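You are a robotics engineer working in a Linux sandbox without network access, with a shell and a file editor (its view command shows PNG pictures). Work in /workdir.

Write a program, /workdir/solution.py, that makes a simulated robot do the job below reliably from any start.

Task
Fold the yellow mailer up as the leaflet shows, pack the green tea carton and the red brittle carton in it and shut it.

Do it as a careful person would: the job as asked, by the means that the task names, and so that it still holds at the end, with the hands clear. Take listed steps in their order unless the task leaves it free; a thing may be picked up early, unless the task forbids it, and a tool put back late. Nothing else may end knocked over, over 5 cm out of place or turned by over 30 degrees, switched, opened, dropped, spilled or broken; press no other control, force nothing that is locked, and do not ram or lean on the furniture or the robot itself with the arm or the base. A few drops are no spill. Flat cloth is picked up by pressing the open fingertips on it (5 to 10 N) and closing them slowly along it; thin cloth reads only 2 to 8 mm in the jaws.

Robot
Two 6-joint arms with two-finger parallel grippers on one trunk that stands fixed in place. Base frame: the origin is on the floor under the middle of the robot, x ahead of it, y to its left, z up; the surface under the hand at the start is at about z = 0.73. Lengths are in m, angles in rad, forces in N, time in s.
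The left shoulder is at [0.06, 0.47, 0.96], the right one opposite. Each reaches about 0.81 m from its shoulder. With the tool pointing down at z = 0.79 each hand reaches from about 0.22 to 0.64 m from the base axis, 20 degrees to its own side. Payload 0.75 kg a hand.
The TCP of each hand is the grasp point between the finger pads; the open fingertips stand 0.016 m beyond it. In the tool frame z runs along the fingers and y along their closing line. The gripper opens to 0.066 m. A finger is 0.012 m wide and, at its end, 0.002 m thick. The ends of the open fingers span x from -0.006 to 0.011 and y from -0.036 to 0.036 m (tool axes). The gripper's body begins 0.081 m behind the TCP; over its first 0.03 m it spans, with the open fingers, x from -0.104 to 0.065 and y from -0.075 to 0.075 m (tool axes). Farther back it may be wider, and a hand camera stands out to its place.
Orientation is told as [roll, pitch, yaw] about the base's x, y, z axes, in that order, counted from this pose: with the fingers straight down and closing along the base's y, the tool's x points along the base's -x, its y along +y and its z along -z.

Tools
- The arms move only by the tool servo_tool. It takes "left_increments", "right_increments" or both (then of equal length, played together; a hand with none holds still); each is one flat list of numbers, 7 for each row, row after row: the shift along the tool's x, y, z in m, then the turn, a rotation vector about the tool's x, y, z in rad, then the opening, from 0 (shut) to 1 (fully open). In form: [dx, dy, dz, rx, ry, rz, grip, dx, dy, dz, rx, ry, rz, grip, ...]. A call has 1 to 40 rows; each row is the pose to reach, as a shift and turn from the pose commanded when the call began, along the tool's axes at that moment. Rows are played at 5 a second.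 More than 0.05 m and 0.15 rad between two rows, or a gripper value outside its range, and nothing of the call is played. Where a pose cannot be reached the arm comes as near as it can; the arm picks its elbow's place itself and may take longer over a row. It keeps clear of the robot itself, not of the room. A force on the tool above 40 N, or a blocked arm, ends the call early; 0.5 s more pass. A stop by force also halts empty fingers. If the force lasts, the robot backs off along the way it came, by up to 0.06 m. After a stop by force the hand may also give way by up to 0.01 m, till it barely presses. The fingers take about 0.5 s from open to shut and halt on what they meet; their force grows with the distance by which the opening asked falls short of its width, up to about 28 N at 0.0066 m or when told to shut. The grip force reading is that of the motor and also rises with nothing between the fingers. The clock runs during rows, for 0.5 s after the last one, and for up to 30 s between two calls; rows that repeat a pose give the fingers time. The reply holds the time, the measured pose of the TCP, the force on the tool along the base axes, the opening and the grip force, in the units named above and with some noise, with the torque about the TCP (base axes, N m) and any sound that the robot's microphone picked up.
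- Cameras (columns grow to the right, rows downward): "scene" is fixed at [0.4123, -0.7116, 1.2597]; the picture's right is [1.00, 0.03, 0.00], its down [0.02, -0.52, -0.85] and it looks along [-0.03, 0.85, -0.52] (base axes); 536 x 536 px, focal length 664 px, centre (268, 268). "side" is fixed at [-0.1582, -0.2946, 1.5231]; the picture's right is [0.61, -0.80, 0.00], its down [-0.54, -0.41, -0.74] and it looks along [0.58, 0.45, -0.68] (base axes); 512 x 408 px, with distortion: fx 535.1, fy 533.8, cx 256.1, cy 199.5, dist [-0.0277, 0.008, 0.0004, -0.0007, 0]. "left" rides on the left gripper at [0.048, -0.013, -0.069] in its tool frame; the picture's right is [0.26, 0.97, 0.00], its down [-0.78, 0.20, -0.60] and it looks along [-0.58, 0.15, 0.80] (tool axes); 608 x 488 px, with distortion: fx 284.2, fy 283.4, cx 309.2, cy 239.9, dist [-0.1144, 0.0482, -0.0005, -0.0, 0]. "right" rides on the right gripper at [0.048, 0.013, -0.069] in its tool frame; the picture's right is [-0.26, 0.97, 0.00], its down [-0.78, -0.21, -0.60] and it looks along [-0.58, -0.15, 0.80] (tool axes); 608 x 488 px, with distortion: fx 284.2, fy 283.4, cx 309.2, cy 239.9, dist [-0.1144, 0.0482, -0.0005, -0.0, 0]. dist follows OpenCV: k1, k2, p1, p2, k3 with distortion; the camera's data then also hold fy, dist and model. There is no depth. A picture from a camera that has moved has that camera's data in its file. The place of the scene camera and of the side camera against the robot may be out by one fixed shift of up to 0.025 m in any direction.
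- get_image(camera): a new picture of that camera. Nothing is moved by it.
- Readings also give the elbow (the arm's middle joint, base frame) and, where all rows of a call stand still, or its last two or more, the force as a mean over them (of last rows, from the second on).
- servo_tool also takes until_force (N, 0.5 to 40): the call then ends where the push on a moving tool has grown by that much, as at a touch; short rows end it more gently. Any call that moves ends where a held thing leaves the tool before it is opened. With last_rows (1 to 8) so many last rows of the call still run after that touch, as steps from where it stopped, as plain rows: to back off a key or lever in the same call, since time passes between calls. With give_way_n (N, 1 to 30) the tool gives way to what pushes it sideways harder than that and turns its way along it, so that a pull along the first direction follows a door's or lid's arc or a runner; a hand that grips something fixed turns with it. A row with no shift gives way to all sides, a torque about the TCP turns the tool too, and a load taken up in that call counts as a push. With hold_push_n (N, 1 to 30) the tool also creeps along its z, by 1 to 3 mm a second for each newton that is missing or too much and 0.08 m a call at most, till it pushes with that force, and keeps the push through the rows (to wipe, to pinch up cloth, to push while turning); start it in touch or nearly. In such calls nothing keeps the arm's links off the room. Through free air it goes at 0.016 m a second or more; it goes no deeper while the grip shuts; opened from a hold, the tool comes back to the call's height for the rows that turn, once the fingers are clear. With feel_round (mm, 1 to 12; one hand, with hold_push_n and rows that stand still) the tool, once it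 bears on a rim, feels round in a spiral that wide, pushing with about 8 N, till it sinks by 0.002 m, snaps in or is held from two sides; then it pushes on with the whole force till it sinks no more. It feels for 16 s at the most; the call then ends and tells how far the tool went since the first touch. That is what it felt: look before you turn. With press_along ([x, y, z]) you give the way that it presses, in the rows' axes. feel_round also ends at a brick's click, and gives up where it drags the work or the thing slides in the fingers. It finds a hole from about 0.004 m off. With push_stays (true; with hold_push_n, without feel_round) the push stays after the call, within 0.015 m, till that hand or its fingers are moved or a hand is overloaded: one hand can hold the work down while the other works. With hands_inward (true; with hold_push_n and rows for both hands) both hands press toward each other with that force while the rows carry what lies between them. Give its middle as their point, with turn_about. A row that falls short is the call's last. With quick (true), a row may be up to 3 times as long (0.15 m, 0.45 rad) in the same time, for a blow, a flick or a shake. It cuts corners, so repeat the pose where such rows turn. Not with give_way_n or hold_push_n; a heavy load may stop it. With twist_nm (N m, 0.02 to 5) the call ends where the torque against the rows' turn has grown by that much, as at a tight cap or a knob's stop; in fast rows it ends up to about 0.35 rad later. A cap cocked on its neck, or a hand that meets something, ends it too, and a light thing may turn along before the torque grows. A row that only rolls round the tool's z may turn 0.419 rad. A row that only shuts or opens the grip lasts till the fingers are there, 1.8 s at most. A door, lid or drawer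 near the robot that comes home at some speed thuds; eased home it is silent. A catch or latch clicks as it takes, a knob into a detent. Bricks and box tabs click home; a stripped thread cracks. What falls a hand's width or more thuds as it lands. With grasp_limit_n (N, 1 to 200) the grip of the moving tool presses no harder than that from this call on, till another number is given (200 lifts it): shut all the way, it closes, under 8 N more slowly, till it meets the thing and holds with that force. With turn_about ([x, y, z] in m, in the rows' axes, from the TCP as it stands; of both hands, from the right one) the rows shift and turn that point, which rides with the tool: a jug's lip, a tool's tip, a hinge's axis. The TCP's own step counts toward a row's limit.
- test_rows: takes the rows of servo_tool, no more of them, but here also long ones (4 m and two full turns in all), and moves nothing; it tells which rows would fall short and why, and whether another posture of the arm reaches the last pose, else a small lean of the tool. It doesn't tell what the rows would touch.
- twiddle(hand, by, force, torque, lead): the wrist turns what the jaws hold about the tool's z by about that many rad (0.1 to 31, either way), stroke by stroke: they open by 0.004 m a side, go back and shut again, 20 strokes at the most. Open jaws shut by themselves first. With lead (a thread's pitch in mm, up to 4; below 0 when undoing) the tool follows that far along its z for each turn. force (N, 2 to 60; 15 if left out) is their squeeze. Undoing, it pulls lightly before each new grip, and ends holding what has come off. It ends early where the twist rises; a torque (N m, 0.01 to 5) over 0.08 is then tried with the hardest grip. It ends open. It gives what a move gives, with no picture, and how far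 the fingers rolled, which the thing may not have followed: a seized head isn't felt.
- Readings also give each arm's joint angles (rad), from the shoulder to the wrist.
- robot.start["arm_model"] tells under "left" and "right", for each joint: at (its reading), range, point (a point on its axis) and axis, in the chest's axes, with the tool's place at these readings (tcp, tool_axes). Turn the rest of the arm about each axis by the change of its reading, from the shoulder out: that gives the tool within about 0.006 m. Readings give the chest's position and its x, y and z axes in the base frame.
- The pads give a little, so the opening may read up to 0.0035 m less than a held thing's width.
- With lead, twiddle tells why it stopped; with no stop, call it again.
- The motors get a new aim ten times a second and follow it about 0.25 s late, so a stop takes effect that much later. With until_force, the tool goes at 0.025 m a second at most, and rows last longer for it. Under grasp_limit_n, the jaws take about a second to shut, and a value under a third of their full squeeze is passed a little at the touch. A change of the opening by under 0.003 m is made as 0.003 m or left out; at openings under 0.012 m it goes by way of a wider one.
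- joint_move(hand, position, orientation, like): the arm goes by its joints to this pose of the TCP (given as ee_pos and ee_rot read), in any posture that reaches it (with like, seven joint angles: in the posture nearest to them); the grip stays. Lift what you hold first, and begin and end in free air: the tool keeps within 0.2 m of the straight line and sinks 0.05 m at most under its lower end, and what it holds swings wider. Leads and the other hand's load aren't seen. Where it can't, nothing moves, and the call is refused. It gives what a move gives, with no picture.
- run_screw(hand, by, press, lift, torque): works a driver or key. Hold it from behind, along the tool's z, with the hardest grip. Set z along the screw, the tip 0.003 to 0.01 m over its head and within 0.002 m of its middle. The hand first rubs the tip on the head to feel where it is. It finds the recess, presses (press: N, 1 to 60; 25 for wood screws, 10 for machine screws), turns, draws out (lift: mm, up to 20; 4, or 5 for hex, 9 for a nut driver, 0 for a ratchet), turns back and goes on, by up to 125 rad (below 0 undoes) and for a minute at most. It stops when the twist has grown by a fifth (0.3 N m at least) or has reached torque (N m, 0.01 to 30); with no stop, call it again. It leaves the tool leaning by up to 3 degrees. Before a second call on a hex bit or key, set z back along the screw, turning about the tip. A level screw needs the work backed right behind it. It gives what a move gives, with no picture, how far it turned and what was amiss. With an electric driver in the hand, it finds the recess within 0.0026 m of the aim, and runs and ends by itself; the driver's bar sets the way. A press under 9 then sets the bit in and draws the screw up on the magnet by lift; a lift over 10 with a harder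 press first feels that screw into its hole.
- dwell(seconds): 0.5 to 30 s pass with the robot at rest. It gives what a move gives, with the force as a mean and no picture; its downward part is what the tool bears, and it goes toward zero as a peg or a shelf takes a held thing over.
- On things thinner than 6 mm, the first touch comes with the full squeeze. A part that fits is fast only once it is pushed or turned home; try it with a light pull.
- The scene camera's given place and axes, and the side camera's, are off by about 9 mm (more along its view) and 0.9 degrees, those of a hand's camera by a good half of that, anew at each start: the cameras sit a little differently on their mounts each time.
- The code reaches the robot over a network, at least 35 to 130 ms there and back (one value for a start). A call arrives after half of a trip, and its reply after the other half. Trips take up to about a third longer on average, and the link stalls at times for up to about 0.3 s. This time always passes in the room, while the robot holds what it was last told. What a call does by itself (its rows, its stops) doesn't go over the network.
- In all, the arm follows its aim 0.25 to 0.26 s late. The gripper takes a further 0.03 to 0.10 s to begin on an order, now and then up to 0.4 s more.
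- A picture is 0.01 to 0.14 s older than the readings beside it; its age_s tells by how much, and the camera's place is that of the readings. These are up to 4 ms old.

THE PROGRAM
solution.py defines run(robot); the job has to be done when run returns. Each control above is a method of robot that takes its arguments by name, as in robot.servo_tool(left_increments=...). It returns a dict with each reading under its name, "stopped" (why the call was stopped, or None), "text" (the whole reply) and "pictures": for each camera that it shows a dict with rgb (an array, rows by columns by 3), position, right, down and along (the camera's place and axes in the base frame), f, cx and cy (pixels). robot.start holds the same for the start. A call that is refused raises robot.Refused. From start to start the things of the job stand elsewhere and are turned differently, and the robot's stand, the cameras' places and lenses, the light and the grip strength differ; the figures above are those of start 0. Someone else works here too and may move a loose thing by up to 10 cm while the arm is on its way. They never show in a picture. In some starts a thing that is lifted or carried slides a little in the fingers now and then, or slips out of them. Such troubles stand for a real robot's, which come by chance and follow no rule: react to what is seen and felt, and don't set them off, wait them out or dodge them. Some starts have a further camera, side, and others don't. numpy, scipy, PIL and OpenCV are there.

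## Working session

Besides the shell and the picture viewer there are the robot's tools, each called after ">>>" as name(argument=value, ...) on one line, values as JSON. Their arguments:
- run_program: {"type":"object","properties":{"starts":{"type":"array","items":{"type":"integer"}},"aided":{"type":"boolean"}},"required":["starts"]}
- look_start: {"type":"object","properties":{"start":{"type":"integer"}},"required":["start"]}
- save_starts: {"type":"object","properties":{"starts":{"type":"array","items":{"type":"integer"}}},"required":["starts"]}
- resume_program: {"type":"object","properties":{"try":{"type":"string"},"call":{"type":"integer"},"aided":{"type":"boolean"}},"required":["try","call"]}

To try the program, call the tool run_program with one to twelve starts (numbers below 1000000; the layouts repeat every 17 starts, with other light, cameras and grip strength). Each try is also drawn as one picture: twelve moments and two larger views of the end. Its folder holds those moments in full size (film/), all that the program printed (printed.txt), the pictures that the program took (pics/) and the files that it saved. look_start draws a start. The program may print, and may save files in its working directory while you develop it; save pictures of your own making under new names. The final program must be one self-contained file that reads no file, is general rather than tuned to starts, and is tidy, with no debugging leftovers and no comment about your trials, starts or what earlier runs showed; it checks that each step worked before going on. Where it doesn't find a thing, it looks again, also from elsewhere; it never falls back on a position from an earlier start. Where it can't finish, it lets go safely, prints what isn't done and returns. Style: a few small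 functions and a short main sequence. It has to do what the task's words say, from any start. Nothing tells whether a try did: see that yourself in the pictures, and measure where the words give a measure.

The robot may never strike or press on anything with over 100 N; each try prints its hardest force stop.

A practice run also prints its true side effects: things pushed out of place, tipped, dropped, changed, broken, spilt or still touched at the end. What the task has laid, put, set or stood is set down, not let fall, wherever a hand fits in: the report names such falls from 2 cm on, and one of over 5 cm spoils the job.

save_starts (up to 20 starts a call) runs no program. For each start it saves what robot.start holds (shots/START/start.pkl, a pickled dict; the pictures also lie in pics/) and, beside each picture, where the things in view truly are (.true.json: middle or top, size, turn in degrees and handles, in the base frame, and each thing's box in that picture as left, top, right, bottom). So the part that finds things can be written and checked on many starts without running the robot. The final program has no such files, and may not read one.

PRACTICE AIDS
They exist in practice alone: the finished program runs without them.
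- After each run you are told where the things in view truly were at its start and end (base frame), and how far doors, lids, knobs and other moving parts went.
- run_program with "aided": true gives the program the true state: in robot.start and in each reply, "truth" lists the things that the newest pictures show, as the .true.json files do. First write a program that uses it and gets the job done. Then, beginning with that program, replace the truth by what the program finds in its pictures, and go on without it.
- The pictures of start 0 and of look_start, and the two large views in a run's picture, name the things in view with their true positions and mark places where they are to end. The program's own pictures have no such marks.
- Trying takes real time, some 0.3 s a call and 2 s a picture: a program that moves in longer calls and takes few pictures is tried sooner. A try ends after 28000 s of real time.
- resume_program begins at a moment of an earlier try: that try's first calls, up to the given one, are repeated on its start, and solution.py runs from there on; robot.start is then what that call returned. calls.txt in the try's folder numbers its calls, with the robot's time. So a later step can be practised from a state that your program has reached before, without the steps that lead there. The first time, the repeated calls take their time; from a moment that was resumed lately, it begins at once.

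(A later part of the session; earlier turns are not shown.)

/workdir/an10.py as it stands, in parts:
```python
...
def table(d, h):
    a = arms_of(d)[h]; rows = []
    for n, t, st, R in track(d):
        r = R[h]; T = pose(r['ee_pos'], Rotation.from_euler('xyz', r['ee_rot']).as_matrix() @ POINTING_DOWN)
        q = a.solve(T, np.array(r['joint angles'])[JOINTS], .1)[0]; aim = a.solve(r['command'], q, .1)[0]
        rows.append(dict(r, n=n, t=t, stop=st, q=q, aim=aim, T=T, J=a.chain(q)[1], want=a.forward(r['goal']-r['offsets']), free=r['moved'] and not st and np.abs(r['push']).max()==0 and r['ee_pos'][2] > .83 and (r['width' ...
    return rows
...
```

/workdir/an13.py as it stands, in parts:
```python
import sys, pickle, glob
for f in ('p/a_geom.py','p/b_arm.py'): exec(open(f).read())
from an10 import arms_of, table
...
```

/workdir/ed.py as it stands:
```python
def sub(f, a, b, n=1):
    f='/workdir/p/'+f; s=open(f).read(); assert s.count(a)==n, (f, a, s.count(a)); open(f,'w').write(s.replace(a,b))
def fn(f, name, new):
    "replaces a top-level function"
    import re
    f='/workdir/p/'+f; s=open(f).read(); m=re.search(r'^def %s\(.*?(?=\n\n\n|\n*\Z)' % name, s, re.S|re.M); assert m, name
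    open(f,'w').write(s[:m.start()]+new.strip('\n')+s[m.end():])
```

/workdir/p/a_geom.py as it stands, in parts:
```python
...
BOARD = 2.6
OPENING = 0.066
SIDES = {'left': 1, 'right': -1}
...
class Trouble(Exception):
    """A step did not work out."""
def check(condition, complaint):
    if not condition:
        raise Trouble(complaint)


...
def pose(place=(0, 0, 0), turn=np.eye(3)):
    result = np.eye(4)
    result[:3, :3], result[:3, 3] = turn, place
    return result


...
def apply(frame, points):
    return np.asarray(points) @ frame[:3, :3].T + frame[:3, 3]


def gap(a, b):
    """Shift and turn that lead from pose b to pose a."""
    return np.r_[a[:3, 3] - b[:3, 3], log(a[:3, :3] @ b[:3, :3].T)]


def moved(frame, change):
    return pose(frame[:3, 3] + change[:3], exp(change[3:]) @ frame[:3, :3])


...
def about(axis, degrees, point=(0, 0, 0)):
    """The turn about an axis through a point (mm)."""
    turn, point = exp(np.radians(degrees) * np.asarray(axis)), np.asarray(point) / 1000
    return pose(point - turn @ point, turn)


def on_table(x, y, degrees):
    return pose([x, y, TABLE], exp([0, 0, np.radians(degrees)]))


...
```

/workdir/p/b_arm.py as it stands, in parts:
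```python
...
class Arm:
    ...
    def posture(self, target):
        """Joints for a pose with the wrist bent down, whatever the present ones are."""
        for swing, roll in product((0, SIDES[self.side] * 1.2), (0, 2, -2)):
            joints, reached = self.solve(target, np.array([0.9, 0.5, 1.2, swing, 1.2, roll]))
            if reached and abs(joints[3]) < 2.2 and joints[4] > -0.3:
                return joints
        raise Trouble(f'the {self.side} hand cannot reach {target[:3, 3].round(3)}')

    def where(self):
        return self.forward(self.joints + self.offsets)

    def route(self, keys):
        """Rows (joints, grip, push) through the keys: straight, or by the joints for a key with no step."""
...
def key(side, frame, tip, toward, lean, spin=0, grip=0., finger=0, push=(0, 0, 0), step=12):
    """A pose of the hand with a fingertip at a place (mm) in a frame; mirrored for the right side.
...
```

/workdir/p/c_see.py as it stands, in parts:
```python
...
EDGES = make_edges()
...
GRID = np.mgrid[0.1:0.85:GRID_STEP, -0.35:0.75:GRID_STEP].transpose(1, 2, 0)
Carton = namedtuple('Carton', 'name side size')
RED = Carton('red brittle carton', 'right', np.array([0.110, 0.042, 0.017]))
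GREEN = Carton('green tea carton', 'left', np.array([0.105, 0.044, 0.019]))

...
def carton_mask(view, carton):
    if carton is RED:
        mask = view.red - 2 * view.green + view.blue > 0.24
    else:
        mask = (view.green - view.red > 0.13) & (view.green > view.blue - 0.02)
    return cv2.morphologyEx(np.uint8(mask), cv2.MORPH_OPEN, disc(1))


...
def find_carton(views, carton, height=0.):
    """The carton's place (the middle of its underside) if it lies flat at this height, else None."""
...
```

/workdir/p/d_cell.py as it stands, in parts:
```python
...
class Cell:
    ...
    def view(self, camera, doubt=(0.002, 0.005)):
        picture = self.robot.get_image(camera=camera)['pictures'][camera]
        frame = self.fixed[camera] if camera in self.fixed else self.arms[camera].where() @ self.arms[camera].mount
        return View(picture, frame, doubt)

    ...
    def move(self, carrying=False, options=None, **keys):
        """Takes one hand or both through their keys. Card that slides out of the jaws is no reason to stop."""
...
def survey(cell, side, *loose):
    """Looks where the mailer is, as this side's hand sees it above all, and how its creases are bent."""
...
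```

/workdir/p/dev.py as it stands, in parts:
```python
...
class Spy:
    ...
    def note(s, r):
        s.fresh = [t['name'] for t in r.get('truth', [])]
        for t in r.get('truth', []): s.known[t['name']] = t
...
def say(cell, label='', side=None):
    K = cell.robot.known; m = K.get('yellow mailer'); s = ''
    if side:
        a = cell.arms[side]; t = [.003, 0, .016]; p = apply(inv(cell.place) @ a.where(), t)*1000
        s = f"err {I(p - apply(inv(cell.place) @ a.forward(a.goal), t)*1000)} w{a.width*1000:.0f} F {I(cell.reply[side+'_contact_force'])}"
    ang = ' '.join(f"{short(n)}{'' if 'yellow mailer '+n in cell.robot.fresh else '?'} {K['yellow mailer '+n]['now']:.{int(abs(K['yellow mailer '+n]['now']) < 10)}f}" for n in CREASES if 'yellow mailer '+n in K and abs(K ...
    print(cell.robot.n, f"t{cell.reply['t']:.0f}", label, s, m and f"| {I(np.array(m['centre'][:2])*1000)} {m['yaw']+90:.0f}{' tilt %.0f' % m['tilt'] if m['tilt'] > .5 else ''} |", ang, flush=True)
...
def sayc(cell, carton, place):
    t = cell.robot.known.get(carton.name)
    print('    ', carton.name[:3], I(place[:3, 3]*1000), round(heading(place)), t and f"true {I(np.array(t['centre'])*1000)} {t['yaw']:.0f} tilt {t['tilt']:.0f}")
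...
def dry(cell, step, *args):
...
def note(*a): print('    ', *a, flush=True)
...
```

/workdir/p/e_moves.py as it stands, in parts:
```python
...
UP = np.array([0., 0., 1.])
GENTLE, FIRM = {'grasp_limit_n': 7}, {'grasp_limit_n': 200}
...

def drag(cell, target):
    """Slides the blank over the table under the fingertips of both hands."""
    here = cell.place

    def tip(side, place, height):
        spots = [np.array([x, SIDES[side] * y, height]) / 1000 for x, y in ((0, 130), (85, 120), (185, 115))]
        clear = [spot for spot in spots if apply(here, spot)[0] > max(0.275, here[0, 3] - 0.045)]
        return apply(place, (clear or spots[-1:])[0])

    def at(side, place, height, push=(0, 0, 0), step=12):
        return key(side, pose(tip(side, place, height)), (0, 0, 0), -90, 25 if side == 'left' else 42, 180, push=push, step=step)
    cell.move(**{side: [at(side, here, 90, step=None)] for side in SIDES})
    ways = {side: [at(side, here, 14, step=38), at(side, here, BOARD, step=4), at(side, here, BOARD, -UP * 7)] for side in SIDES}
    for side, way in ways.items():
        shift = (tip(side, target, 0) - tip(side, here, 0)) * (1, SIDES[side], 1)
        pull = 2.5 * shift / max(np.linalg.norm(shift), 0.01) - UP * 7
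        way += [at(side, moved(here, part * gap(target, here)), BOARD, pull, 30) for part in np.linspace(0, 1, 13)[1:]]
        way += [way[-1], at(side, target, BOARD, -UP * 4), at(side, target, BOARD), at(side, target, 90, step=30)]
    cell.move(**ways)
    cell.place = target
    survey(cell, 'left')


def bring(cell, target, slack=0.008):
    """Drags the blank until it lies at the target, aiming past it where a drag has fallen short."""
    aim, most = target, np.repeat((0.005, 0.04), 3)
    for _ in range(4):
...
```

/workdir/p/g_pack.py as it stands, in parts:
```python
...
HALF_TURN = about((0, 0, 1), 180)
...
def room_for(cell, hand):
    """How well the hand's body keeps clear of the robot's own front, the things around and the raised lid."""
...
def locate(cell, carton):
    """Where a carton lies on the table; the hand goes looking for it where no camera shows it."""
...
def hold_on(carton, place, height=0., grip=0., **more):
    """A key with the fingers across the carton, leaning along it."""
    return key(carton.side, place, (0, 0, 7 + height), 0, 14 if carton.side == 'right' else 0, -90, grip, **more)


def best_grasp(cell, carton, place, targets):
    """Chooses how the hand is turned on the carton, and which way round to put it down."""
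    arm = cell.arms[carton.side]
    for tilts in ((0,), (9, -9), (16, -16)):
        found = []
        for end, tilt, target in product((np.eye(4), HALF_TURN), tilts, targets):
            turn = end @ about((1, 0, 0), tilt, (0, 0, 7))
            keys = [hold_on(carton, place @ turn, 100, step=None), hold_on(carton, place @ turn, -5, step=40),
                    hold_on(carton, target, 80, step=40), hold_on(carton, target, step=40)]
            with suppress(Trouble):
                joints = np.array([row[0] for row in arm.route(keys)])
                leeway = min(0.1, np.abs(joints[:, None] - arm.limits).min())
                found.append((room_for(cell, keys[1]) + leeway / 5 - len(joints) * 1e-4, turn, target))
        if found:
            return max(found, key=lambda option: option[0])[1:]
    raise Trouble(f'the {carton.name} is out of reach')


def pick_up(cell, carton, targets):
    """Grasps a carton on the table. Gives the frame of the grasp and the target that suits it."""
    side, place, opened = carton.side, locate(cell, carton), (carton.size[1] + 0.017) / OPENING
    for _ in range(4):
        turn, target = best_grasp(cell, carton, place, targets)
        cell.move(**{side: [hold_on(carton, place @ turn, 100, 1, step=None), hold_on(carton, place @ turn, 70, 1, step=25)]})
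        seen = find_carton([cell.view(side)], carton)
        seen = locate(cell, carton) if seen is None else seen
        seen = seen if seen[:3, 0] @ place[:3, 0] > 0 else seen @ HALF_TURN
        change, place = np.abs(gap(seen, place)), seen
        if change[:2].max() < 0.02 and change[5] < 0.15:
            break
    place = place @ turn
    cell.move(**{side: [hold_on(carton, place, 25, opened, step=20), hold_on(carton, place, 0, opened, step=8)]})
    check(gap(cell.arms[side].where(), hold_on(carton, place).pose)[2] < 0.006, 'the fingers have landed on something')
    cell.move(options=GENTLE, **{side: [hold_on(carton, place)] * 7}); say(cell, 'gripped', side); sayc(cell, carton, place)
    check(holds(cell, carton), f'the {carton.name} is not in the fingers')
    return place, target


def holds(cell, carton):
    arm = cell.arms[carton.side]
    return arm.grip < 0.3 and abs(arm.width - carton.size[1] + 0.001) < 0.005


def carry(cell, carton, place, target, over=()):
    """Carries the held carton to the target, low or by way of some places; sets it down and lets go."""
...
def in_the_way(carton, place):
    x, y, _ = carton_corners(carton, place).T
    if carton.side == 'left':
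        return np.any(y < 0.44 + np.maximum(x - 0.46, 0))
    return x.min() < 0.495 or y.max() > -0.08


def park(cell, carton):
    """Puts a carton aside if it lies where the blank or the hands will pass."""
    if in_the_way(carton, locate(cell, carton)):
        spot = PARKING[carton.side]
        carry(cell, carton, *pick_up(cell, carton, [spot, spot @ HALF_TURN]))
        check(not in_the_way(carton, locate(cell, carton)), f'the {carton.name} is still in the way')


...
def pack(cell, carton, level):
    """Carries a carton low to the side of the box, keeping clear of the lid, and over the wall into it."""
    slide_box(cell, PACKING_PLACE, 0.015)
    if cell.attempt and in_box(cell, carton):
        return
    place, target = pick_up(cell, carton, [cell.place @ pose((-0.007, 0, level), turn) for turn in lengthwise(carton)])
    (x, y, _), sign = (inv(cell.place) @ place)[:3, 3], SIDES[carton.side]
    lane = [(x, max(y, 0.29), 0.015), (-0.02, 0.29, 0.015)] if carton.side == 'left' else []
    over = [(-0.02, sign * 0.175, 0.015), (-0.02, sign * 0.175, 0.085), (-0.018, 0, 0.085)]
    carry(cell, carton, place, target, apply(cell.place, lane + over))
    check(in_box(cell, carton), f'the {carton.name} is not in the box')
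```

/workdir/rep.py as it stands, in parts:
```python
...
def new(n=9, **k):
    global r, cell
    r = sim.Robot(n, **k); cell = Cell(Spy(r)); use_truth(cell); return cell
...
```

```bash
cd /workdir && cat p/dev.py p/x21.py p/x22.py p/x24.py ed.py ov lg; cat rep.py | head -150
```

```text
# ---- development helpers
import pickle, time, os
np.set_printoptions(precision=3, suppress=True, linewidth=200)
CELL = []
class Spy:
    "counts calls and logs pictures"
    def __init__(s, robot, n=0): s.r = robot; s.start = robot.start; s.Refused = robot.Refused; s.n = n; s.known = {}; s.pics = []; s.note(robot.start); s.t0 = time.time()
    def note(s, r):
        s.fresh = [t['name'] for t in r.get('truth', [])]
        for t in r.get('truth', []): s.known[t['name']] = t
    def __getattr__(s, k):
        def f(**kw):
            r = getattr(s.r, k)(**kw); s.n += 1; s.note(r)
            if k == 'servo_tool' and CELL and 'dump' not in dir(type(s.r)):
                pickle.dump((s.n, r['t'], r['stopped'], {h: dict(goal=a.goal, lead=a.lead, push=a.push, command=a.command, offsets=a.offsets, moved=h + '_increments' in kw, **{q: r[h + '_' + q] for q in ('joint angles', 'ee_pos', 'ee_rot', 'contact_force', 'moment', 'width')}) for h, a in CELL[0].arms.items()}), open('track.pkl', 'ab'))
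            if k == 'get_image': s.pics = (s.pics + [(kw['camera'], r['pictures'][kw['camera']])])[-4:]
            extra = [l for l in r['text'].split('\n') if l and not l.startswith(('t:', 'left_', 'right_', 'chest', 'left joints', 'right joints'))]
            if extra and k != 'get_image': print('TEXT', s.n, extra)
            return r
        return f
def I(v): return ','.join(str(round(x)) for x in v)
def short(n): return ''.join(w[0] for w in n.split()).upper() if ' ' in n else n
def use_truth(cell, place=True):
    K = cell.robot.known; m = K['yellow mailer']
    if place: cell.place = on_table(*m['centre'][:2], m['yaw'] + 90)
    for n in CREASES:
        if 'yellow mailer ' + n in K: cell.angles[n] = K['yellow mailer ' + n]['now']
SAID = {}
def say(cell, label='', side=None):
    K = cell.robot.known; m = K.get('yellow mailer'); s = ''
    if side:
        a = cell.arms[side]; t = [.003, 0, .016]; p = apply(inv(cell.place) @ a.where(), t)*1000
        s = f"err {I(p - apply(inv(cell.place) @ a.forward(a.goal), t)*1000)} w{a.width*1000:.0f} F {I(cell.reply[side+'_contact_force'])}"
    ang = ' '.join(f"{short(n)}{'' if 'yellow mailer '+n in cell.robot.fresh else '?'} {K['yellow mailer '+n]['now']:.{int(abs(K['yellow mailer '+n]['now']) < 10)}f}" for n in CREASES if 'yellow mailer '+n in K and abs(K['yellow mailer '+n]['now'] - SAID.get(n, 0)) > 1.9 and not SAID.update({n: K['yellow mailer '+n]['now']}))
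    print(cell.robot.n, f"t{cell.reply['t']:.0f}", label, s, m and f"| {I(np.array(m['centre'][:2])*1000)} {m['yaw']+90:.0f}{' tilt %.0f' % m['tilt'] if m['tilt'] > .5 else ''} |", ang, flush=True)
def keep(cell, name):
    if 'dump' in dir(type(cell.robot.r)): return
    d = {k: v for k, v in cell.__dict__.items() if k not in ('robot', 'arms')}
    pickle.dump((d, {h: a.__dict__ for h, a in cell.arms.items()}, cell.robot.n, cell.robot.known), open(name + '.state', 'wb')); print('STATE', name, 'at call', cell.robot.n)
def back(robot, path):
    d, arms, n, known = pickle.load(open(path, 'rb')); cell = Cell.__new__(Cell); cell.__dict__.update(d); cell.arms = {}
    for h in arms: cell.arms[h] = Arm.__new__(Arm); cell.arms[h].__dict__.update(arms[h])
    cell.robot = Spy(robot, n); cell.robot.known = {**known, **cell.robot.known}
    return cell


def from_old(robot, path, n):
    d = pickle.load(open(path, 'rb')); st = pickle.load(open(f'/workdir/shots/{n}/start.pkl', 'rb'))
    class R: start = st
    cell = Cell(R); cell.robot = Spy(robot, d['n']); cell.reply = d['last']; cell.robot.note(d['last'])
    for h, a in cell.arms.items():
        a.read(d['last']); a.offsets = d['off'][h]; a.mount = d['mount'][h]; a.command = d['cmd'][h]; a.goal = a.solve(a.command, a.joints)[0] + a.offsets; a.grip = d['grip'][h]
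    cell.place = d['M']; return cell
def peek(cell, *cams, label='peek'):
    for c in cams: cell.robot.get_image(camera=c)
    say(cell, label)
def logged(cell, views, loose, found):
    K = cell.robot.known; m = K.get('yellow mailer'); T = {n: K['yellow mailer '+n]['now'] for n in CREASES if 'yellow mailer '+n in K}
    pics = [(c, {**p, 'rgb': cv2.imencode('.png', p['rgb'])[1]}) for c, p in cell.robot.pics[-len(views):]]
    pickle.dump(dict(pics=pics, frames=[v.frame for v in views], doubts=[v.doubt[[0, 3]] for v in views], place=cell.place, angles=cell.angles, loose=loose, truth=T, m=m, found=tuple(found[:5])), open('/tmp/survey.pkl' if 'dump' in dir(type(cell.robot.r)) else f'survey{cell.robot.n:03d}.pkl', 'wb'))
    ang = ' '.join(f"{short(n)} {a:.0f}" + (f"({T[n]:.0f})" if n in T and abs(T[n]-a) > 2.5 else '') for n, a in found.angles.items() if abs(T.get(n, a) - a) > 3.5 or abs(a - cell.angles[n]) > 3.5)
    p = np.r_[found.place[:2, 3]*1000, heading(found.place)]
    print(cell.robot.n, f'  SEE {found.score:.0f} {found.share:.2f}', I(p), 'moved', I(p - np.r_[cell.place[:2, 3]*1000, heading(cell.place)]), m and f"vs {I(p - np.r_[np.array(m['centre'][:2])*1000, m['yaw']+90])}", ang, flush=True)
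def quiet():
    import sys
    if 'sim' not in sys.modules: sys.stdout = open('log.txt', 'w', buffering=1)
def margin(cell, side, keys):
    "smallest joint margin along the keys, or None"
    arm = cell.arms[side]
    try: rows = arm.route([keys[0]._replace(step=None)] + keys[1:]); n = len(arm.route([keys[0]._replace(step=None)]))
    except Trouble: return None
    J = np.array([r[0] for r in rows[n-1:]]); m = np.minimum(J - arm.limits[0], arm.limits[1] - J).min(0)
    return f'{m.min():.2f}j{m.argmin()}'
def sayc(cell, carton, place):
    t = cell.robot.known.get(carton.name)
    print('    ', carton.name[:3], I(place[:3, 3]*1000), round(heading(place)), t and f"true {I(np.array(t['centre'])*1000)} {t['yaw']:.0f} tilt {t['tilt']:.0f}")
def contacts():
    import mujoco
    m, d = r.m, r.d; f = np.zeros(6); out = {}
    for i, (a, b) in enumerate(d.contact.geom):
        mujoco.mj_contactForce(m, d, i, f); k = m.geom(a).name + '/' + m.geom(b).name
        o = out.setdefault(k, [0, 0]); o[0] += f[0]; o[1] = o[1] + f[0]*apply(inv(cell.place), d.contact.pos[i])*1000
    print('   C', '; '.join(f"{'/'.join(short(n) if n in PANELS else n[:12] for n in k.split('/'))} {v[0]:.1f} @{I(v[1]/v[0])}" for k, v in out.items() if v[0] > .3 and not k.endswith('carton')))
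def ghost(cell, side, k):
    "worst force that joint friction can feign at a pose, and joints"
    arm = cell.arms[side]
    try: q = arm.posture(k.pose)
    except Trouble: return 'X'
    A = np.linalg.inv(arm.chain(q)[1].T)[:3] * STIFFNESS * PLAY
    return f"{max(np.linalg.norm(A @ s) for s in product((1, -1), repeat=6)):.0f}N[{I(q*57.3)}]"
def dry(cell, step, *args):
    "plans a step without moving: smallest joint margin, least elbow bend and wrist bend of each arm"
    import copy
    c = copy.copy(cell); c.arms = copy.deepcopy(cell.arms); c.angles = dict(cell.angles); J = {s: [] for s in SIDES}
    def move(carrying=False, options=None, **keys):
        for side, way in keys.items():
            for k in way:
                rows = c.arms[side].route([k]); c.arms[side].increments(rows)
                J[side] += [r[0] for r in (rows if k.step else rows[-1:])]
    c.move = move; g = globals(); old = g['say'], g['survey']; g['say'] = g['survey'] = lambda *a, **k: None
    try: step(c, *args)
    except Trouble as e: return 'X' + str(e)[4]
    finally: g['say'], g['survey'] = old
    out = []; dry.J = J
    for s, q in J.items():
        if q: q = np.array(q); m = np.minimum(q - c.arms[s].limits[0], c.arms[s].limits[1] - q).min(0); G = max(np.linalg.norm(np.array(list(product((1, -1), repeat=6))) @ (np.linalg.inv(c.arms[s].chain(j)[1].T)[:3] * STIFFNESS * PLAY).T, axis=1).max() for j in q[::3]); out.append(f'{s[0]}{m.min()*57.3:.0f}j{m.argmin()} {G:.0f}N')
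    return ' '.join(out)
def note(*a): print('    ', *a, flush=True)
def noteb(cell, view, carton, area):
    place = find_carton([view], carton, .0216 if carton is RED else .0026)
    note('in box', f'{area / carton.size[0] / carton.size[1]:.2f}', place is not None and (I((inv(cell.place) @ place)[:3, 3] * 1000), round(heading(inv(cell.place) @ place))))
def H(): 'hits' in globals() and hits()
def go(cell, first=0, last=99):
    CELL[:] = [cell]
    for number, (name, step, loose) in list(enumerate(STEPS))[first:last]:
        print('##', number, name, flush=True)
        try: persist(cell, step, loose)
        except Trouble: print('NOT DONE', name); return
        H(); keep(cell, f's{number+1}')
        if 'save' in globals(): save(f's{number+1}')
    print('DONE'); cell.robot.dwell(seconds=5); peek(cell, 'scene')
def run(robot):
    quiet(); go(Cell(Spy(robot)))
import glob
def resume(robot, pattern):
    for path in sorted(glob.glob('/workdir/runs/' + pattern + '.state')):
        if -.05 < robot.start['t'] - pickle.load(open(path, 'rb'))[0]['reply']['t'] < 1.2:
            print('from', path); cell = back(robot, path); return cell, int(path.split('/s')[-1].split('.')[0])
def run(robot):
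    quiet(); cell, first = resume(robot, '048*/s12'); go(cell, first)
def trial(limit=7, angle=94, clip=81, tf=50, kc=.018, dy=0, **kw):
    setup((.37,.03,0), ('left','right'), dict(mu=.4, kc=kc), True, FW=89, BW=90, TF=tf, lid=12)
    cell.place = cell.place @ pose((0, dy/1000, 0))
    high, low = 12, 40
    def both(keys, options=None):
        cell.move(options=options, **{side: [pinch_wing(cell, side, *one) for one in keys] for side in SIDES})
    take_wings(cell, *SIDES)
    r.rest[:, r.names.index('lid')] = np.radians(30)
    cell.move(**{side: [pinch_wing(cell, side, turn, high) for turn in np.linspace(0, 68, 11)] for side in SIDES}); say(cell, 'twist', 'left')
    both([(68, high)] * 2 + [(turn, high) for turn in np.linspace(68, angle, 7)], {'grasp_limit_n': limit}); say(cell, 'cocked', 'left'); say(cell, 'cocked', 'right'); contacts(); r.snap()
    both([(angle, lowered) for lowered in np.linspace(high, low, 9)[1:]] + [(angle, low)] * 3); say(cell, 'low', 'left'); contacts(); r.snap()
    both([(88, low, 0.15), (84, low, 0.3), (84, low, 0.3)], FIRM); say(cell, 'open', 'left'); contacts(); r.snap()
    for b in (12, 24, 36):
        both([(84, low - b/18, 0.3, b)], FIRM); say(cell, 'wings free', 'left'); contacts(); r.snap()
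def dist(*pairs):
    import mujoco
    m, d = r.m, r.d
    print('   D', '; '.join(f"{short(a)}/{b} {1000*mujoco.mj_geomDistance(m, d, m.geom(a).id, m.geom(b).id, .05, None):.1f}" for a, b in pairs))
def contacts():
    dist(*[('tuck flap', 'left ' + n) for n in ('finger1', 'finger-1', 'rail', 'block')], *[('left lid wing', 'left ' + n) for n in ('p finger1', 'p finger-1')], ('left rail', 'right rail'))
def sub(f, a, b, n=1):
    f='/workdir/p/'+f; s=open(f).read(); assert s.count(a)==n, (f, a, s.count(a)); open(f,'w').write(s.replace(a,b))
def fn(f, name, new):
    "replaces a top-level function"
    import re
    f='/workdir/p/'+f; s=open(f).read(); m=re.search(r'^def %s\(.*?(?=\n\n\n|\n*\Z)' % name, s, re.S|re.M); assert m, name
    open(f,'w').write(s[:m.start()]+new.strip('\n')+s[m.end():])
#!/bin/bash
for d in /workdir/runs/$1_start*; do echo "== ${d##*start}: $(awk '/^## /{s=$2} /^Trouble/{sub(/Trouble: /,""); printf "[%s] %s ", s, substr($0,1,60)} /left the tool/{printf "(%s:lt) ", s} /DONE/{printf "%s", $0}' $d/log.txt)"; done
#!/bin/bash
# lg run [from-step]
awk -v a="${2:-0}" -v b="${3:-99}" '/^## /{on=($2>=a && $2<=b)} on' runs/$1/log.txt | grep -v "^STATE\|misfit\|so far[^']*'\]" | sed -E "s/'stops so far[^']*', //; s/ \(the readings are from after the stop\)//" | sed -E 's/ (L|R)(FE|BE|WT|IW) -?[0-9]+\((8[0-9]|9[0-9])\)//g; s/; the commanded pose is now the measured one//' | cut -c1-200
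"replica harness: python3 rep.py experiment.py 'code'"
import sim, sys, glob
for f in sorted(glob.glob('/workdir/p/[a-w]_*.py')) + ['/workdir/p/dev.py', sys.argv[1]]: exec(compile(open(f).read(), f, 'exec'))
def new(n=9, **k):
    global r, cell
    r = sim.Robot(n, **k); cell = Cell(Spy(r)); use_truth(cell); return cell
def save(name): pickle.dump((r.dump(), {h: a.__dict__ for h, a in cell.arms.items()}, {k: v for k, v in cell.__dict__.items() if k not in ('robot', 'arms')}), open(f'/workdir/v/{name}.rep', 'wb'))
def load(name, **k):
    new(place=(.38, .12, 0), **k); x, arms, d = pickle.load(open(f'/workdir/v/{name}.rep', 'rb')); r.load(x); cell.__dict__.update(d); cell.robot.note(r.start)
    for h in arms: cell.arms[h].__dict__.update(arms[h])
    return cell
def put(name, x, y, yaw, z=0):
    r.d.joint(name).qpos[:] = [x, y, .74+z, np.cos(np.radians(yaw/2)), 0, 0, np.sin(np.radians(yaw/2))]; r.d.joint(name).qvel[:] = 0
def parked(): put('red brittle carton', .56, -.13, 0); put('green tea carton', .4, .56, 0)
def setup(place=(.367, .09, 0), latch=(), k={}, packed=False, **ang):
    new(place=place, **k); r.d.joint('base').qpos[:] = r.m.qpos0[:7]; r.d.qvel[:] = 0; r.d.qpos[r.ci] = 0; r.rest[:] = 0; parked(); full = {short(n): n for n in CREASES}
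    for h in latch:
        for n, a in (('outer wall', 90), ('wall top', 90), ('inner wall', 90), ('front ear', 90), ('back ear', 90)): ang.setdefault(short(h + ' ' + n), a)
        r.d.eq_active[r.m.equality(h + ' tab').id] = 1
    for k, a in ang.items():
        i = r.names.index(full[k]); r.d.qpos[r.ci[i]] = np.radians(a); r.rest[:, i] = np.radians(a)
    if packed: put('green tea carton', place[0] - .005, place[1], 90, .003); put('red brittle carton', place[0] - .005, place[1], 90, .021)
    r.step(.5); cell.robot.note(r.reply()); use_truth(cell); r.hits = {}
sheet = dict(n=250)
def hits(every=False):
    H = {}
    for k, v in r.hits.items():
        k = '/'.join(short(n) if n in PANELS else n.replace('left ', 'l.').replace('right ', 'r.').replace('finger-1', 'f').replace('finger1', 'f') for n in k.split('/')); H[k] = max(H.get(k, -99), v)
    if H: print("   HITS", ' '.join(f'{k} {v:.0f}' if v >= 0 else f'{k} ~{-v:.0f}mm' for k, v in H.items()))
    r.hits = {}
try: exec(sys.argv[2])
finally:
    if r.frames: r.sheet(**sheet)
    else: cv2.imwrite('/workdir/v/s.png', np.zeros((8, 8, 3), 'u1'))
    hits()
```

```bash
cd /workdir && cat > /tmp/e1.py <<'EOF'
import sys; sys.path.insert(0,'/workdir')
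from ed import *
sub('b_arm.py', '''    def where(self):
''', '''    def reaches(self, target):
        with suppress(Trouble):
            return np.abs(self.posture(target) - self.limits).min() > 0.03
        return False

    def where(self):
''')
fn('e_moves.py', 'drag', '''
def drag(cell, target):
    """Slides the blank over the table under the fingertips of both hands."""
    here, spots, ways = cell.place, {}, {}

    def at(side, spot, place, height, push=(0, 0, 0), step=12):
        tip = apply(place, np.array([spot[0], SIDES[side] * spot[1], height]) / 1000)
        return key(side, pose(tip), (0, 0, 0), -90, 25 if side == 'left' else 42, 180, push=push, step=step)

    def suits(side, spot):
        hand = at(side, spot, here, 0).pose
        return hand[0, 3] > max(0.275, here[0, 3] - 0.045) and cell.arms[side].reaches(hand)
    for side in SIDES:
        spots[side] = max(((0, 130), (0, 200), (85, 120), (-85, 120), (185, 115)), key=partial(suits, side))
    cell.move(**{side: [at(side, spot, here, 90, step=None)] for side, spot in spots.items()})
    for side, spot in spots.items():
        on = partial(at, side, spot)
        shift = gap(on(target, 0).pose, on(here, 0).pose)[:3] * (1, SIDES[side], 1)
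        pull = 2.5 * shift / max(np.linalg.norm(shift), 0.01) - UP * 7
        way = [on(here, 14, step=38), on(here, BOARD, step=4), on(here, BOARD, -UP * 7)]
        way += [on(moved(here, part * gap(target, here)), BOARD, pull, 30) for part in np.linspace(0, 1, 13)[1:]]
        ways[side] = way + [way[-1], on(target, BOARD, -UP * 4), on(target, BOARD), on(target, 90, step=30)]
    note('drag', spots); cell.move(**ways)
    cell.place = target
    survey(cell, 'left')
''')
EOF
python3 /tmp/e1.py
cat > /tmp/t.py <<'EOF'
L=[(.307,.149,-24),(.33,.088,9),(.352,.161,19),(.303,.122,2),(.328,.17,7),(.274,.15,-32),(.368,.155,32),(.402,.142,15),(.325,.131,-28),(.336,.109,11),(.296,.143,25),(.36,.16,3),(.421,.152,33),(.381,.134,10),(.247,.186,6),(.307,.099,17),(.319,.116,-14),(.44,.17,35),(.45,.2,0),(.43,.22,20),(.42,.2,-30)]
new(9)
for p in L:
    cell.place = on_table(*p)
    far = apply(cell.place, EDGES.points)[:, 0].max()
    print(p, dry(cell, drag, on_table(np.clip(far - 0.29, 0.31, 0.33), 0.12, 0)))
EOF
python3 rep.py p/x21.py "exec(open('/tmp/t.py').read())" 2>&1 | paste - - | cut -c1-150
```

```text
     drag {'left': (0, 130), 'right': (85, 120)}	(0.307, 0.149, -24) l41j1 18N r20j1 22N
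     drag {'left': (0, 130), 'right': (0, 130)}	(0.33, 0.088, 9) l43j1 18N r26j1 19N
     drag {'left': (0, 130), 'right': (0, 130)}	(0.352, 0.161, 19) l39j2 19N r16j1 24N
     drag {'left': (0, 130), 'right': (0, 130)}	(0.303, 0.122, 2) l39j2 19N r27j1 19N
     drag {'left': (0, 130), 'right': (0, 130)}	(0.328, 0.17, 7) l38j2 19N r21j1 22N
     drag {'left': (0, 130), 'right': (85, 120)}	(0.274, 0.15, -32) l42j2 18N r20j1 22N
     drag {'left': (85, 120), 'right': (0, 130)}	(0.368, 0.155, 32) l35j1 18N r11j1 28N
     drag {'left': (0, 130), 'right': (0, 130)}	(0.402, 0.142, 15) l40j1 18N r14j1 25N
     drag {'left': (0, 130), 'right': (85, 120)}	(0.325, 0.131, -28) l38j1 18N r19j1 22N
     drag {'left': (0, 130), 'right': (0, 130)}	(0.336, 0.109, 11) l43j1 18N r25j1 20N
     drag {'left': (85, 120), 'right': (0, 130)}	(0.296, 0.143, 25) l37j1 18N r22j1 21N
     drag {'left': (0, 130), 'right': (0, 130)}	(0.36, 0.16, 3) l42j1 18N r20j1 22N
     drag {'left': (85, 120), 'right': (0, 200)}	(0.421, 0.152, 33) l35j1 18N r3j1 37N
     drag {'left': (0, 130), 'right': (0, 130)}	(0.381, 0.134, 10) l41j1 18N r19j1 22N
     drag {'left': (85, 120), 'right': (85, 120)}	(0.247, 0.186, 6) l37j1 19N r17j1 24N
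     drag {'left': (85, 120), 'right': (0, 130)}	(0.307, 0.099, 17) l37j1 18N r26j1 19N
     drag {'left': (0, 130), 'right': (0, 130)}	(0.319, 0.116, -14) l41j1 18N r27j1 19N
     drag {'left': (85, 120), 'right': (-85, 120)}	(0.44, 0.17, 35) l35j1 18N r13j1 26N
     drag {'left': (0, 130), 'right': (0, 130)}	(0.45, 0.2, 0) l34j1 18N r5j1 35N
     drag {'left': (0, 130), 'right': (0, 200)}	(0.43, 0.22, 20) l40j1 18N r2j1 39N
     drag {'left': (0, 130), 'right': (85, 120)}	(0.42, 0.2, -30) l30j1 19N r10j1 29N
```

```bash
cd /workdir && cat > /tmp/e1.py <<'EOF'
import sys; sys.path.insert(0,'/workdir')
from ed import *
sub('b_arm.py', ".min() > 0.03", ".min() > 0.08")
sub('e_moves.py', "((0, 130), (0, 200), (85, 120), (-85, 120), (185, 115))", "((0, 130), (85, 120), (-85, 120), (185, 115))")
EOF
python3 /tmp/e1.py; python3 rep.py p/x21.py "exec(open('/tmp/t.py').read())" 2>&1 | paste - - | cut -c1-150 | tail -10; for s in 37 18 41; do ./lg 053_start$s 12 12 | head -40; done
```

```text
     drag {'left': (0, 130), 'right': (0, 130)}	(0.36, 0.16, 3) l42j1 18N r20j1 22N
     drag {'left': (85, 120), 'right': (-85, 120)}	(0.421, 0.152, 33) l35j1 18N r18j1 23N
     drag {'left': (0, 130), 'right': (0, 130)}	(0.381, 0.134, 10) l41j1 18N r19j1 22N
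     drag {'left': (85, 120), 'right': (85, 120)}	(0.247, 0.186, 6) l37j1 19N r17j1 24N
     drag {'left': (85, 120), 'right': (0, 130)}	(0.307, 0.099, 17) l37j1 18N r26j1 19N
     drag {'left': (0, 130), 'right': (0, 130)}	(0.319, 0.116, -14) l41j1 18N r27j1 19N
     drag {'left': (85, 120), 'right': (-85, 120)}	(0.44, 0.17, 35) l35j1 18N r13j1 26N
     drag {'left': (0, 130), 'right': (0, 130)}	(0.45, 0.2, 0) l34j1 18N r5j1 35N
     drag {'left': (0, 130), 'right': (-85, 120)}	(0.43, 0.22, 20) l40j1 18N r12j1 27N
     drag {'left': (0, 130), 'right': (85, 120)}	(0.42, 0.2, -30) l30j1 19N r10j1 29N
## 12 shut the lid
291 t554 side pinch err 0,-1,0 w2 F -5,2,3 | 370,32 1 | LLW 0.2
292 t562 lid down err 1,1,3 w2 F 0,3,1 | 372,32 3 tilt 2 | lid 78 LWT 96 LIW 83 LLW -16 RWT 93 RLW -20
293 t566 lid up err -2,-1,0 w2 F -3,0,2 | 369,33 2 | lid 13 LLW -0.2 RLW -8.2
297   SEE 177 0.66 370,32,1 moved 0,1,0 vs 1,-1,-1 RLW -1(-8)
298 t573 pinched err 1,2,2 w2 F -4,-5,0 | 370,33 2 | RIW 86 RLW -1.3
299 t575 handed err -1,1,-3 w46 F 5,-1,-5 | 370,33 2 | 
300 t584 pinched err 1,-1,0 w2 F -3,4,1 | 371,33 2 | 
301 t589 twist err 1,-1,0 w2 F -1,4,0 | 367,32 2 tilt 1 | LLW 67 RLW 68
302 t591 cocked err 7,7,0 w6 F -5,12,2 | 373,36 0 | TF 53 LLW 91 RLW 84
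302 t591 cocked err 3,-4,3 w5 F -4,-10,4 | 373,36 0 | 
303 t594 low err 7,7,1 w5 F 1,2,5 | 375,34 2 | lid 39 LLW 88 RLW 88
304 t596 wings free err -1,-2,0 w21 F 2,-7,-6 | 336,29 -2 tilt 5 | 
TEXT 305 ['stopped in row 4 (right hand): the force on the tool passed its limit at 48 N']
Trouble: stopped in row 4 (right hand): the force on the tool passed its limit at 48 N.
305 t598 TROUBLE  | 261,27 -1 tilt 29 | 
     anchored left 1,-2,4,-13,2,2
     anchored right 0,4,7,19,-5,-5
319   SEE 142 0.74 270,26,-1 moved -101,-5,-2 vs 2,-1,-1 lid 28 TF 48 LLW 15(83) RLW 84
320 t624 side pinch err 3,0,-2 w0 F -2,2,4 | 268,27 0 | lid 28 TF 49 LLW 83 RLW 83
Trouble: the wing is not in the fingers.
320 t624 TROUBLE  | 268,27 0 | 
332   SEE 149 0.76 270,26,-1 moved 0,0,0 vs 2,-1,-1 LLW 55(83)
333 t646 pinched err 0,-2,-1 w0 F -2,4,4 | 253,26 14 tilt 1 | RLW 92
Trouble: the wings are not in the fingers.
333 t646 TROUBLE  | 253,26 14 tilt 1 | 
345   SEE 105 0.72 255,28,13 moved -15,2,13 vs 2,-1,0 LLW 80(83)
346 t671 pinched err 1,2,-2 w3 F 0,1,2 | 253,32 14 tilt 1 | RLW 83
347 t674 twist err 0,0,0 w2 F 3,-9,-6 | 251,29 12 tilt 1 | lid 9.6 LLW 68 RLW 67
348 t677 cocked err 1,4,-2 w6 F -3,10,0 | 255,27 13 tilt 1 | lid 12 LLW 87 RLW 89
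348 t677 cocked err 3,-6,0 w5 F -2,-11,4 | 255,27 13 tilt 1 | 
Trouble: a pose is out of reach.
349 t679 TROUBLE  | 260,30 13 tilt 2 | lid 29
     anchored left -4,-3,3,-9,3,-10
     anchored right -2,1,4,12,-1,6
NOT DONE shut the lid
## 12 shut the lid
286 t569 side pinch err 1,-1,-1 w2 F -6,4,4 | 378,34 1 | LLW 0.1
287 t577 lid down err 1,1,3 w2 F 2,1,1 | 379,35 2 tilt 1 | BW 91 lid 77 LWT 96 LIW 85 LLW -16 RWT 93 RLW -20
288 t581 lid up err -1,0,2 w2 F -5,2,2 | 374,38 -2 tilt 1 | lid 13 LLW 3.4 RLW -8.1
292   SEE 137 0.63 373,37,-2 moved -3,6,-3 vs -1,-1,0 RLW -0(-8)
293 t589 pinched err 0,2,1 w2 F -5,-6,2 | 374,38 -2 tilt 1 | RIW 86 RLW -1.6
294 t591 handed err -1,0,1 w46 F 5,-1,-6 | 374,38 -3 tilt 1 | LWT 94 LLW 0.5
295 t600 pinched err 1,-2,0 w2 F -3,4,1 | 374,38 -2 | 
296 t603 twist err 0,0,-1 w2 F -4,6,2 | 372,41 -4 | LLW 68 RLW 65
297 t606 cocked err 6,9,-2 w5 F -2,11,2 | 375,47 -6 | TF 55 LLW 92 RLW 81
297 t606 cocked err 1,-3,1 w6 F -6,-11,2 | 375,47 -6 | 
298 t609 low err 13,8,9 w6 F 4,2,11 | 378,46 -5 | lid 30 LLW 95 RWT 95 RLW 85
299 t611 wings free err 0,2,0 w20 F 1,-4,-6 | 370,41 -6 | LLW 84
304   SEE 99 0.70 370,38,-6 moved -3,2,-4 vs 0,-3,0 lid 28 TF 54 LWT 96 LLW 83 RLW 82
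Trouble: the wings are not inside.
304 t613 TROUBLE  | 370,41 -6 | 
316   SEE 210 0.69 369,38,-6 moved -1,0,0 vs -1,-3,0
317 t646 pinched err 6,2,0 w8 F 1,1,2 | 361,49 0 tilt 2 | lid 28
Trouble: the wings are not in the fingers.
317 t646 TROUBLE  | 361,49 0 tilt 2 | 
329   SEE 245 0.76 355,44,1 moved -14,6,7 vs -1,-3,0 TF 49
330 t673 pinched err 5,2,-2 w8 F -1,4,2 | 347,53 7 tilt 2 | lid 26 TF 49 LLW 82
Trouble: the wings are not in the fingers.
330 t673 TROUBLE  | 347,53 7 tilt 2 | 
342   SEE 227 0.75 344,50,8 moved -12,5,7 vs 0,-2,0
343 t698 pinched err 4,1,-1 w4 F 0,5,1 | 338,54 12 tilt 1 | 
344 t701 twist err -4,-1,-2 w2 F 2,-6,-7 | 330,54 12 tilt 1 | lid 10 LLW 62 RLW 70
345 t704 cocked err 3,4,-3 w7 F -4,10,-1 | 341,49 13 tilt 1 | LLW 81 RLW 92
345 t704 cocked err 5,-6,1 w4 F -2,-11,2 | 341,49 13 tilt 1 | 
346 t707 low err 6,3,2 w10 F -1,9,5 | 342,52 13 | lid 40 LLW 87
TEXT 347 ["left hand out of reach, approached as far as the arm can: row 6 (row 6: the arm would meet the robot's body; short by 0.014 m and 0.017 rad)"]
Trouble: a pose is out of reach.
347 t709 TROUBLE  | 339,54 12 | RLW 88
     anchored left -2,-1,8,-19,-2,-2
     anchored right -3,2,11,19,-7,8
NOT DONE shut the lidawk: fatal: cannot open file `runs/053_start18/log.txt' for reading: No such file or directory
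```

```bash
cd /workdir && cat > /tmp/e1.py <<'EOF'
import sys; sys.path.insert(0,'/workdir')
from ed import *
sub('c_see.py', "'name side size')", "'name side size lean')")
sub('c_see.py', "0.017]))", "0.017]), 14)")
sub('c_see.py', "0.019]))", "0.019]), 0)")
sub('g_pack.py', "0, 14 if carton.side == 'right' else 0, -90", "0, carton.lean, -90")
fn('g_pack.py', 'best_grasp', '''
def best_grasp(cell, carton, place, targets):
    """Chooses how the hand leans and is turned on the carton, and which way round to put it down."""
    arm = cell.arms[carton.side]
    for tilts in ((0,), (9, -9), (16, -16)):
        found = []
        for end, tilt, back, target in product((np.eye(4), HALF_TURN), tilts, (0, 15), targets):
            held, turn = carton._replace(lean=carton.lean - back), end @ about((1, 0, 0), tilt, (0, 0, 7))
            keys = [hold_on(held, place @ turn, 100, step=None), hold_on(held, place @ turn, -5, step=40),
                    hold_on(held, target, 80, step=40), hold_on(held, target, step=40)]
            with suppress(Trouble):
                joints = np.array([row[0] for row in arm.route(keys)])
                leeway = min(0.1, np.abs(joints[:, None] - arm.limits).min())
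                found.append((room_for(cell, keys[1]) + leeway / 5 - len(joints) * 1e-4 - back * 1e-3, held, turn, target))
        if found:
            return max(found, key=lambda option: option[0])[1:]
    raise Trouble(f'the {carton.name} is out of reach')
''')
EOF
python3 /tmp/e1.py; ./ov 053; ./lg 053_start39 1 2; ./lg 053_start39 9 9
```

```text
== 34: (6:lt) [6] the left tabs have not clicked home. [6] the left tabs have not clicked home. [6] the left tabs have not clicked home. DONE
== 35: [1] the right hand cannot reach [ 0.554 -0.114  0.753]. DONE
== 36: (10:lt) [10] stopped in row 8 (right hand): the held thing left the tool; (10:lt) DONE
== 37: (6:lt) (6:lt) [12] stopped in row 4 (right hand): the force on the tool passed  [12] the wing is not in the fingers. [12] the wings are not in the fingers. [12] a pose is out of reach. NOT DONE shut the lid
== 38: (6:lt) DONE
== 39: (6:lt) [6] the left tabs have not clicked home. [6] the left tabs have not clicked home. [6] the left tabs have not clicked home. [8] the red brittle carton is not in the fingers. [9] a pose is out of reach. [9] a pose is out of reach. [9] a pose is out of reach. [9] a pose is out of reach. NOT DONE pack the green carton
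== 41: (6:lt) [12] the wings are not inside. [12] the wings are not in the fingers. [12] the wings are not in the fingers. [12] a pose is out of reach. NOT DONE shut the lid
== 42: [3] the lid has not come up. [3] the lid has not come up. [3] the lid has not come up. [3] the lid has not come up. NOT DONE lift the lid
== 43: (6:lt) (6:lt) DONE
== 46: [3] the right hand cannot reach [0.497 0.039 0.744]. DONE
== 48: (7:lt) DONE
== 49: [3] the lid has not come up. DONE
## 1 put the red carton aside
36 t40 gripped err 1,-2,-1 w42 F 0,-2,4 | 274,150 -32 | 
     red 302,-120,730 -2 true 299,-125,738 177 tilt 0
38 t46 set err 0,-1,-2 w42 F -11,-8,5 | 274,150 -32 | 
     red 560,-135,730 0 true 557,-138,738 180 tilt 0
## 2 put the green carton aside
## 9 pack the green carton
345 t709 pinch err 1,0,-2 w2 F -5,4,5 | 390,119 -1 | 
350   SEE 176 0.69 356,66,1 moved 1,6,1 vs 1,1,0
TEXT 360 ["left hand out of reach, approached as far as the arm can: row 7 (row 7: the arm would meet the robot's body; short by 0.003 m and 0.0 rad)"]
Trouble: a pose is out of reach.
360 t728 TROUBLE  | 355,65 1 | 
     anchored left 2,1,3,11,-12,3
     anchored right 3,2,14,22,-25,-6
374   SEE 234 0.74 357,66,1 moved 1,0,0 vs 2,1,0
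383   SEE 210 0.71 359,63,-1 moved 2,-3,-2 vs 1,1,1
     in box 0.00 ('-140,444,3', 145)
394 t770 gripped err -5,-2,1 w43 F 0,1,2 | 358,62 -2 | 
     gre 242,524,730 -11 true 239,521,740 169 tilt 0
TEXT 395 ["left hand out of reach, approached as far as the arm can: row 10 (row 10: the arm would meet the robot's body; short by 0.001 m and 0.087 rad)"]
Trouble: a pose is out of reach.
395 t773 TROUBLE  | 358,62 -2 | 
TEXT 396 ["left hand out of reach, approached as far as the arm can: row 1 (row 1: the arm would meet the robot's body; short by 0.005 m and 0.0 rad)"]
     anchored left 2,-1,3,1,-19,-11
     anchored right 2,-1,12,20,-19,-15
410   SEE 215 0.73 360,64,-2 moved 0,0,0 vs 2,2,0
419   SEE 217 0.73 362,62,-3 moved 2,-1,-1 vs 1,0,0
     in box 0.00 False
TEXT 429 ["left hand out of reach, approached as far as the arm can: row 2 (row 2: the arm would meet the robot's body; short by 0.008 m and 0.0 rad)"]
Trouble: a pose is out of reach.
429 t813 TROUBLE  | 361,62 -3 | 
     anchored left 1,-1,2,-2,-14,-12
     anchored right -1,1,9,10,-16,-5
443   SEE 219 0.74 362,63,-3 moved 1,0,0 vs 1,1,0
452   SEE 223 0.73 363,61,-4 moved 1,-1,-1 vs 1,0,0
     in box 0.00 False
TEXT 462 ["left hand out of reach, approached as far as the arm can: row 3 (row 3: the arm would meet the robot's body; short by 0.007 m and 0.0 rad)"]
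Trouble: a pose is out of reach.
462 t852 TROUBLE  | 362,61 -4 | 
     anchored left 1,0,4,3,-22,-1
     anchored right -1,0,6,9,-14,-1
NOT DONE pack the green carton
```

```bash
cd /workdir && cat > /tmp/e1.py <<'EOF'
import sys; sys.path.insert(0,'/workdir')
from ed import *
fn('g_pack.py', 'pick_up', '''
def pick_up(cell, carton, targets):
    """Grasps a carton on the table. Gives it with the hand's lean, the frame of the grasp and the target that suits it."""
    side, place, opened = carton.side, locate(cell, carton), (carton.size[1] + 0.017) / OPENING
    for _ in range(4):
        held, turn, target = best_grasp(cell, carton, place, targets)
        cell.move(**{side: [hold_on(held, place @ turn, 100, 1, step=None), hold_on(held, place @ turn, 70, 1, step=25)]})
        seen = find_carton([cell.view(side)], carton)
        seen = locate(cell, carton) if seen is None else seen
        seen = seen if seen[:3, 0] @ place[:3, 0] > 0 else seen @ HALF_TURN
        change, place = np.abs(gap(seen, place)), seen
        if change[:2].max() < 0.02 and change[5] < 0.15:
            break
    place = place @ turn
    cell.move(**{side: [hold_on(held, place, 25, opened, step=20), hold_on(held, place, 0, opened, step=8)]})
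    check(gap(cell.arms[side].where(), hold_on(held, place).pose)[2] < 0.006, 'the fingers have landed on something')
    cell.move(options=GENTLE, **{side: [hold_on(held, place)] * 7}); say(cell, f'gripped {held.lean}', side); sayc(cell, carton, place)
    check(holds(cell, carton), f'the {carton.name} is not in the fingers')
    return held, place, target
''')
sub('g_pack.py', "carry(cell, carton, *pick_up(cell, carton, [spot, spot @ HALF_TURN]))", "carry(cell, *pick_up(cell, carton, [spot, spot @ HALF_TURN]))")
sub('g_pack.py', "return np.any(y < 0.44 + np.maximum(x - 0.46, 0))", "return x.min() < 0.24 or np.any(y < 0.44 + np.maximum(x - 0.46, 0))")
sub('g_pack.py', "place, target = pick_up(cell, carton, [cell.place", "held, place, target = pick_up(cell, carton, [cell.place")
sub('g_pack.py', "carry(cell, carton, place, target, apply(cell.place, lane + over))", "carry(cell, held, place, target, apply(cell.place, lane + over))")
sub('c_see.py', "if carton is RED:", "if carton.name == RED.name:")
EOF
python3 /tmp/e1.py; ./lg 053_start39 8 8; ./lg 053_start36 8 10; ./lg 053_start35 1 1;  ./lg 053_start38 8 8
```

```text
## 8 fetch the red carton
321 t674 gripped err 3,0,0 w0 F -9,-7,3 | 385,113 -2 | 
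     red 560,-136,730 0 true 488,-89,738 -177 tilt 0
Trouble: the red brittle carton is not in the fingers.
321 t674 TROUBLE  | 385,113 -2 | 
333   SEE 211 0.74 388,114,-2 moved 2,0,0 vs 3,1,0
341 t695 gripped err -1,-2,-4 w42 F -3,-3,2 | 385,113 -2 | 
     red 488,-87,730 2 true 488,-91,739 -177 tilt 0
343 t700 set err -1,-2,-3 w42 F 2,1,3 | 370,109 -14 | RLW 1.5
     red 335,-115,730 90 true 331,-116,738 -90 tilt 0
## 8 fetch the red carton
214 t430 gripped err -1,-2,-2 w42 F -5,-3,3 | 367,107 3 | 
     red 563,-134,730 -1 true 565,-136,739 0 tilt 0
216 t436 set err -3,-3,-3 w42 F -2,-5,10 | 367,107 3 | 
     red 335,-115,730 90 true 331,-116,738 90 tilt 0
## 9 pack the green carton
218 t444 pinch err -1,0,1 w2 F -3,5,2 | 366,107 3 | 
223   SEE 154 0.67 357,61,1 moved 2,1,1 vs 0,-1,0
230 t460 gripped err -3,-1,-2 w44 F 0,0,4 | 357,62 1 | 
     gre 318,506,730 -63 true 314,506,740 -63 tilt 0
233 t474 set err 1,-2,0 w43 F -3,4,3 | 361,60 1 | lid? -3.5
     gre 350,61,733 91 true 357,63,742 88 tilt 0
242   SEE 138 0.65 359,64,-2 moved 2,3,-3 vs -1,0,0
     in box 0.39 False
## 10 pack the red carton
249 t491 gripped err -2,0,-3 w41 F 1,3,4 | 360,64 -2 | lid? -1.5
     red 332,-118,730 90 true 329,-115,739 89 tilt 0
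TEXT 250 ['stopped in row 8 (right hand): the held thing left the tool']
Trouble: stopped in row 8 (right hand): the held thing left the tool.
250 t494 TROUBLE  | 360,64 -2 | 
     anchored left 1,3,6,-3,-15,8
     anchored right 3,-1,12,16,-21,-10
264   SEE 197 0.71 360,64,-2 moved 1,0,0 vs 0,0,0
273   SEE 161 0.65 359,63,-2 moved -1,-1,0 vs -1,-1,0
     in box 0.00 False
280 t525 gripped err -1,-2,-3 w42 F -2,-2,3 | 360,64 -2 | 
     red 333,-111,730 88 true 331,-109,738 88 tilt 0
282 t530 set err -1,-1,-2 w42 F -3,-4,4 | 363,63 -1 | 
     red 352,64,752 88 true 353,65,760 88 tilt 0
291   SEE 146 0.63 365,61,0 moved 6,-2,2 vs 0,-1,0
     in box 0.55 ('-16,-1,22', 87)
## 1 put the red carton aside
Trouble: the right hand cannot reach [ 0.554 -0.114  0.753].
34 t37 TROUBLE  | 330,88 9 | 
45   SEE 234 0.82 328,88,9 moved 0,0,0 vs -2,0,0 
55 t58 gripped err 3,-1,0 w43 F -4,-4,3 | 330,88 9 | 
     red 557,-115,730 -34 true 559,-116,739 146 tilt 0
57 t62 set err 3,1,2 w43 F -4,-3,3 | 330,88 9 | 
     red 560,-135,730 0 true 562,-136,738 180 tilt 0
## 8 fetch the red carton
201 t422 gripped err 0,-2,-3 w41 F 3,2,3 | 369,121 3 | 
     red 559,-134,730 -2 true 561,-131,738 0 tilt 0
203 t428 set err -2,-1,-3 w41 F 1,1,3 | 369,121 3 | 
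     red 335,-115,730 90 true 332,-111,738 91 tilt 0
```

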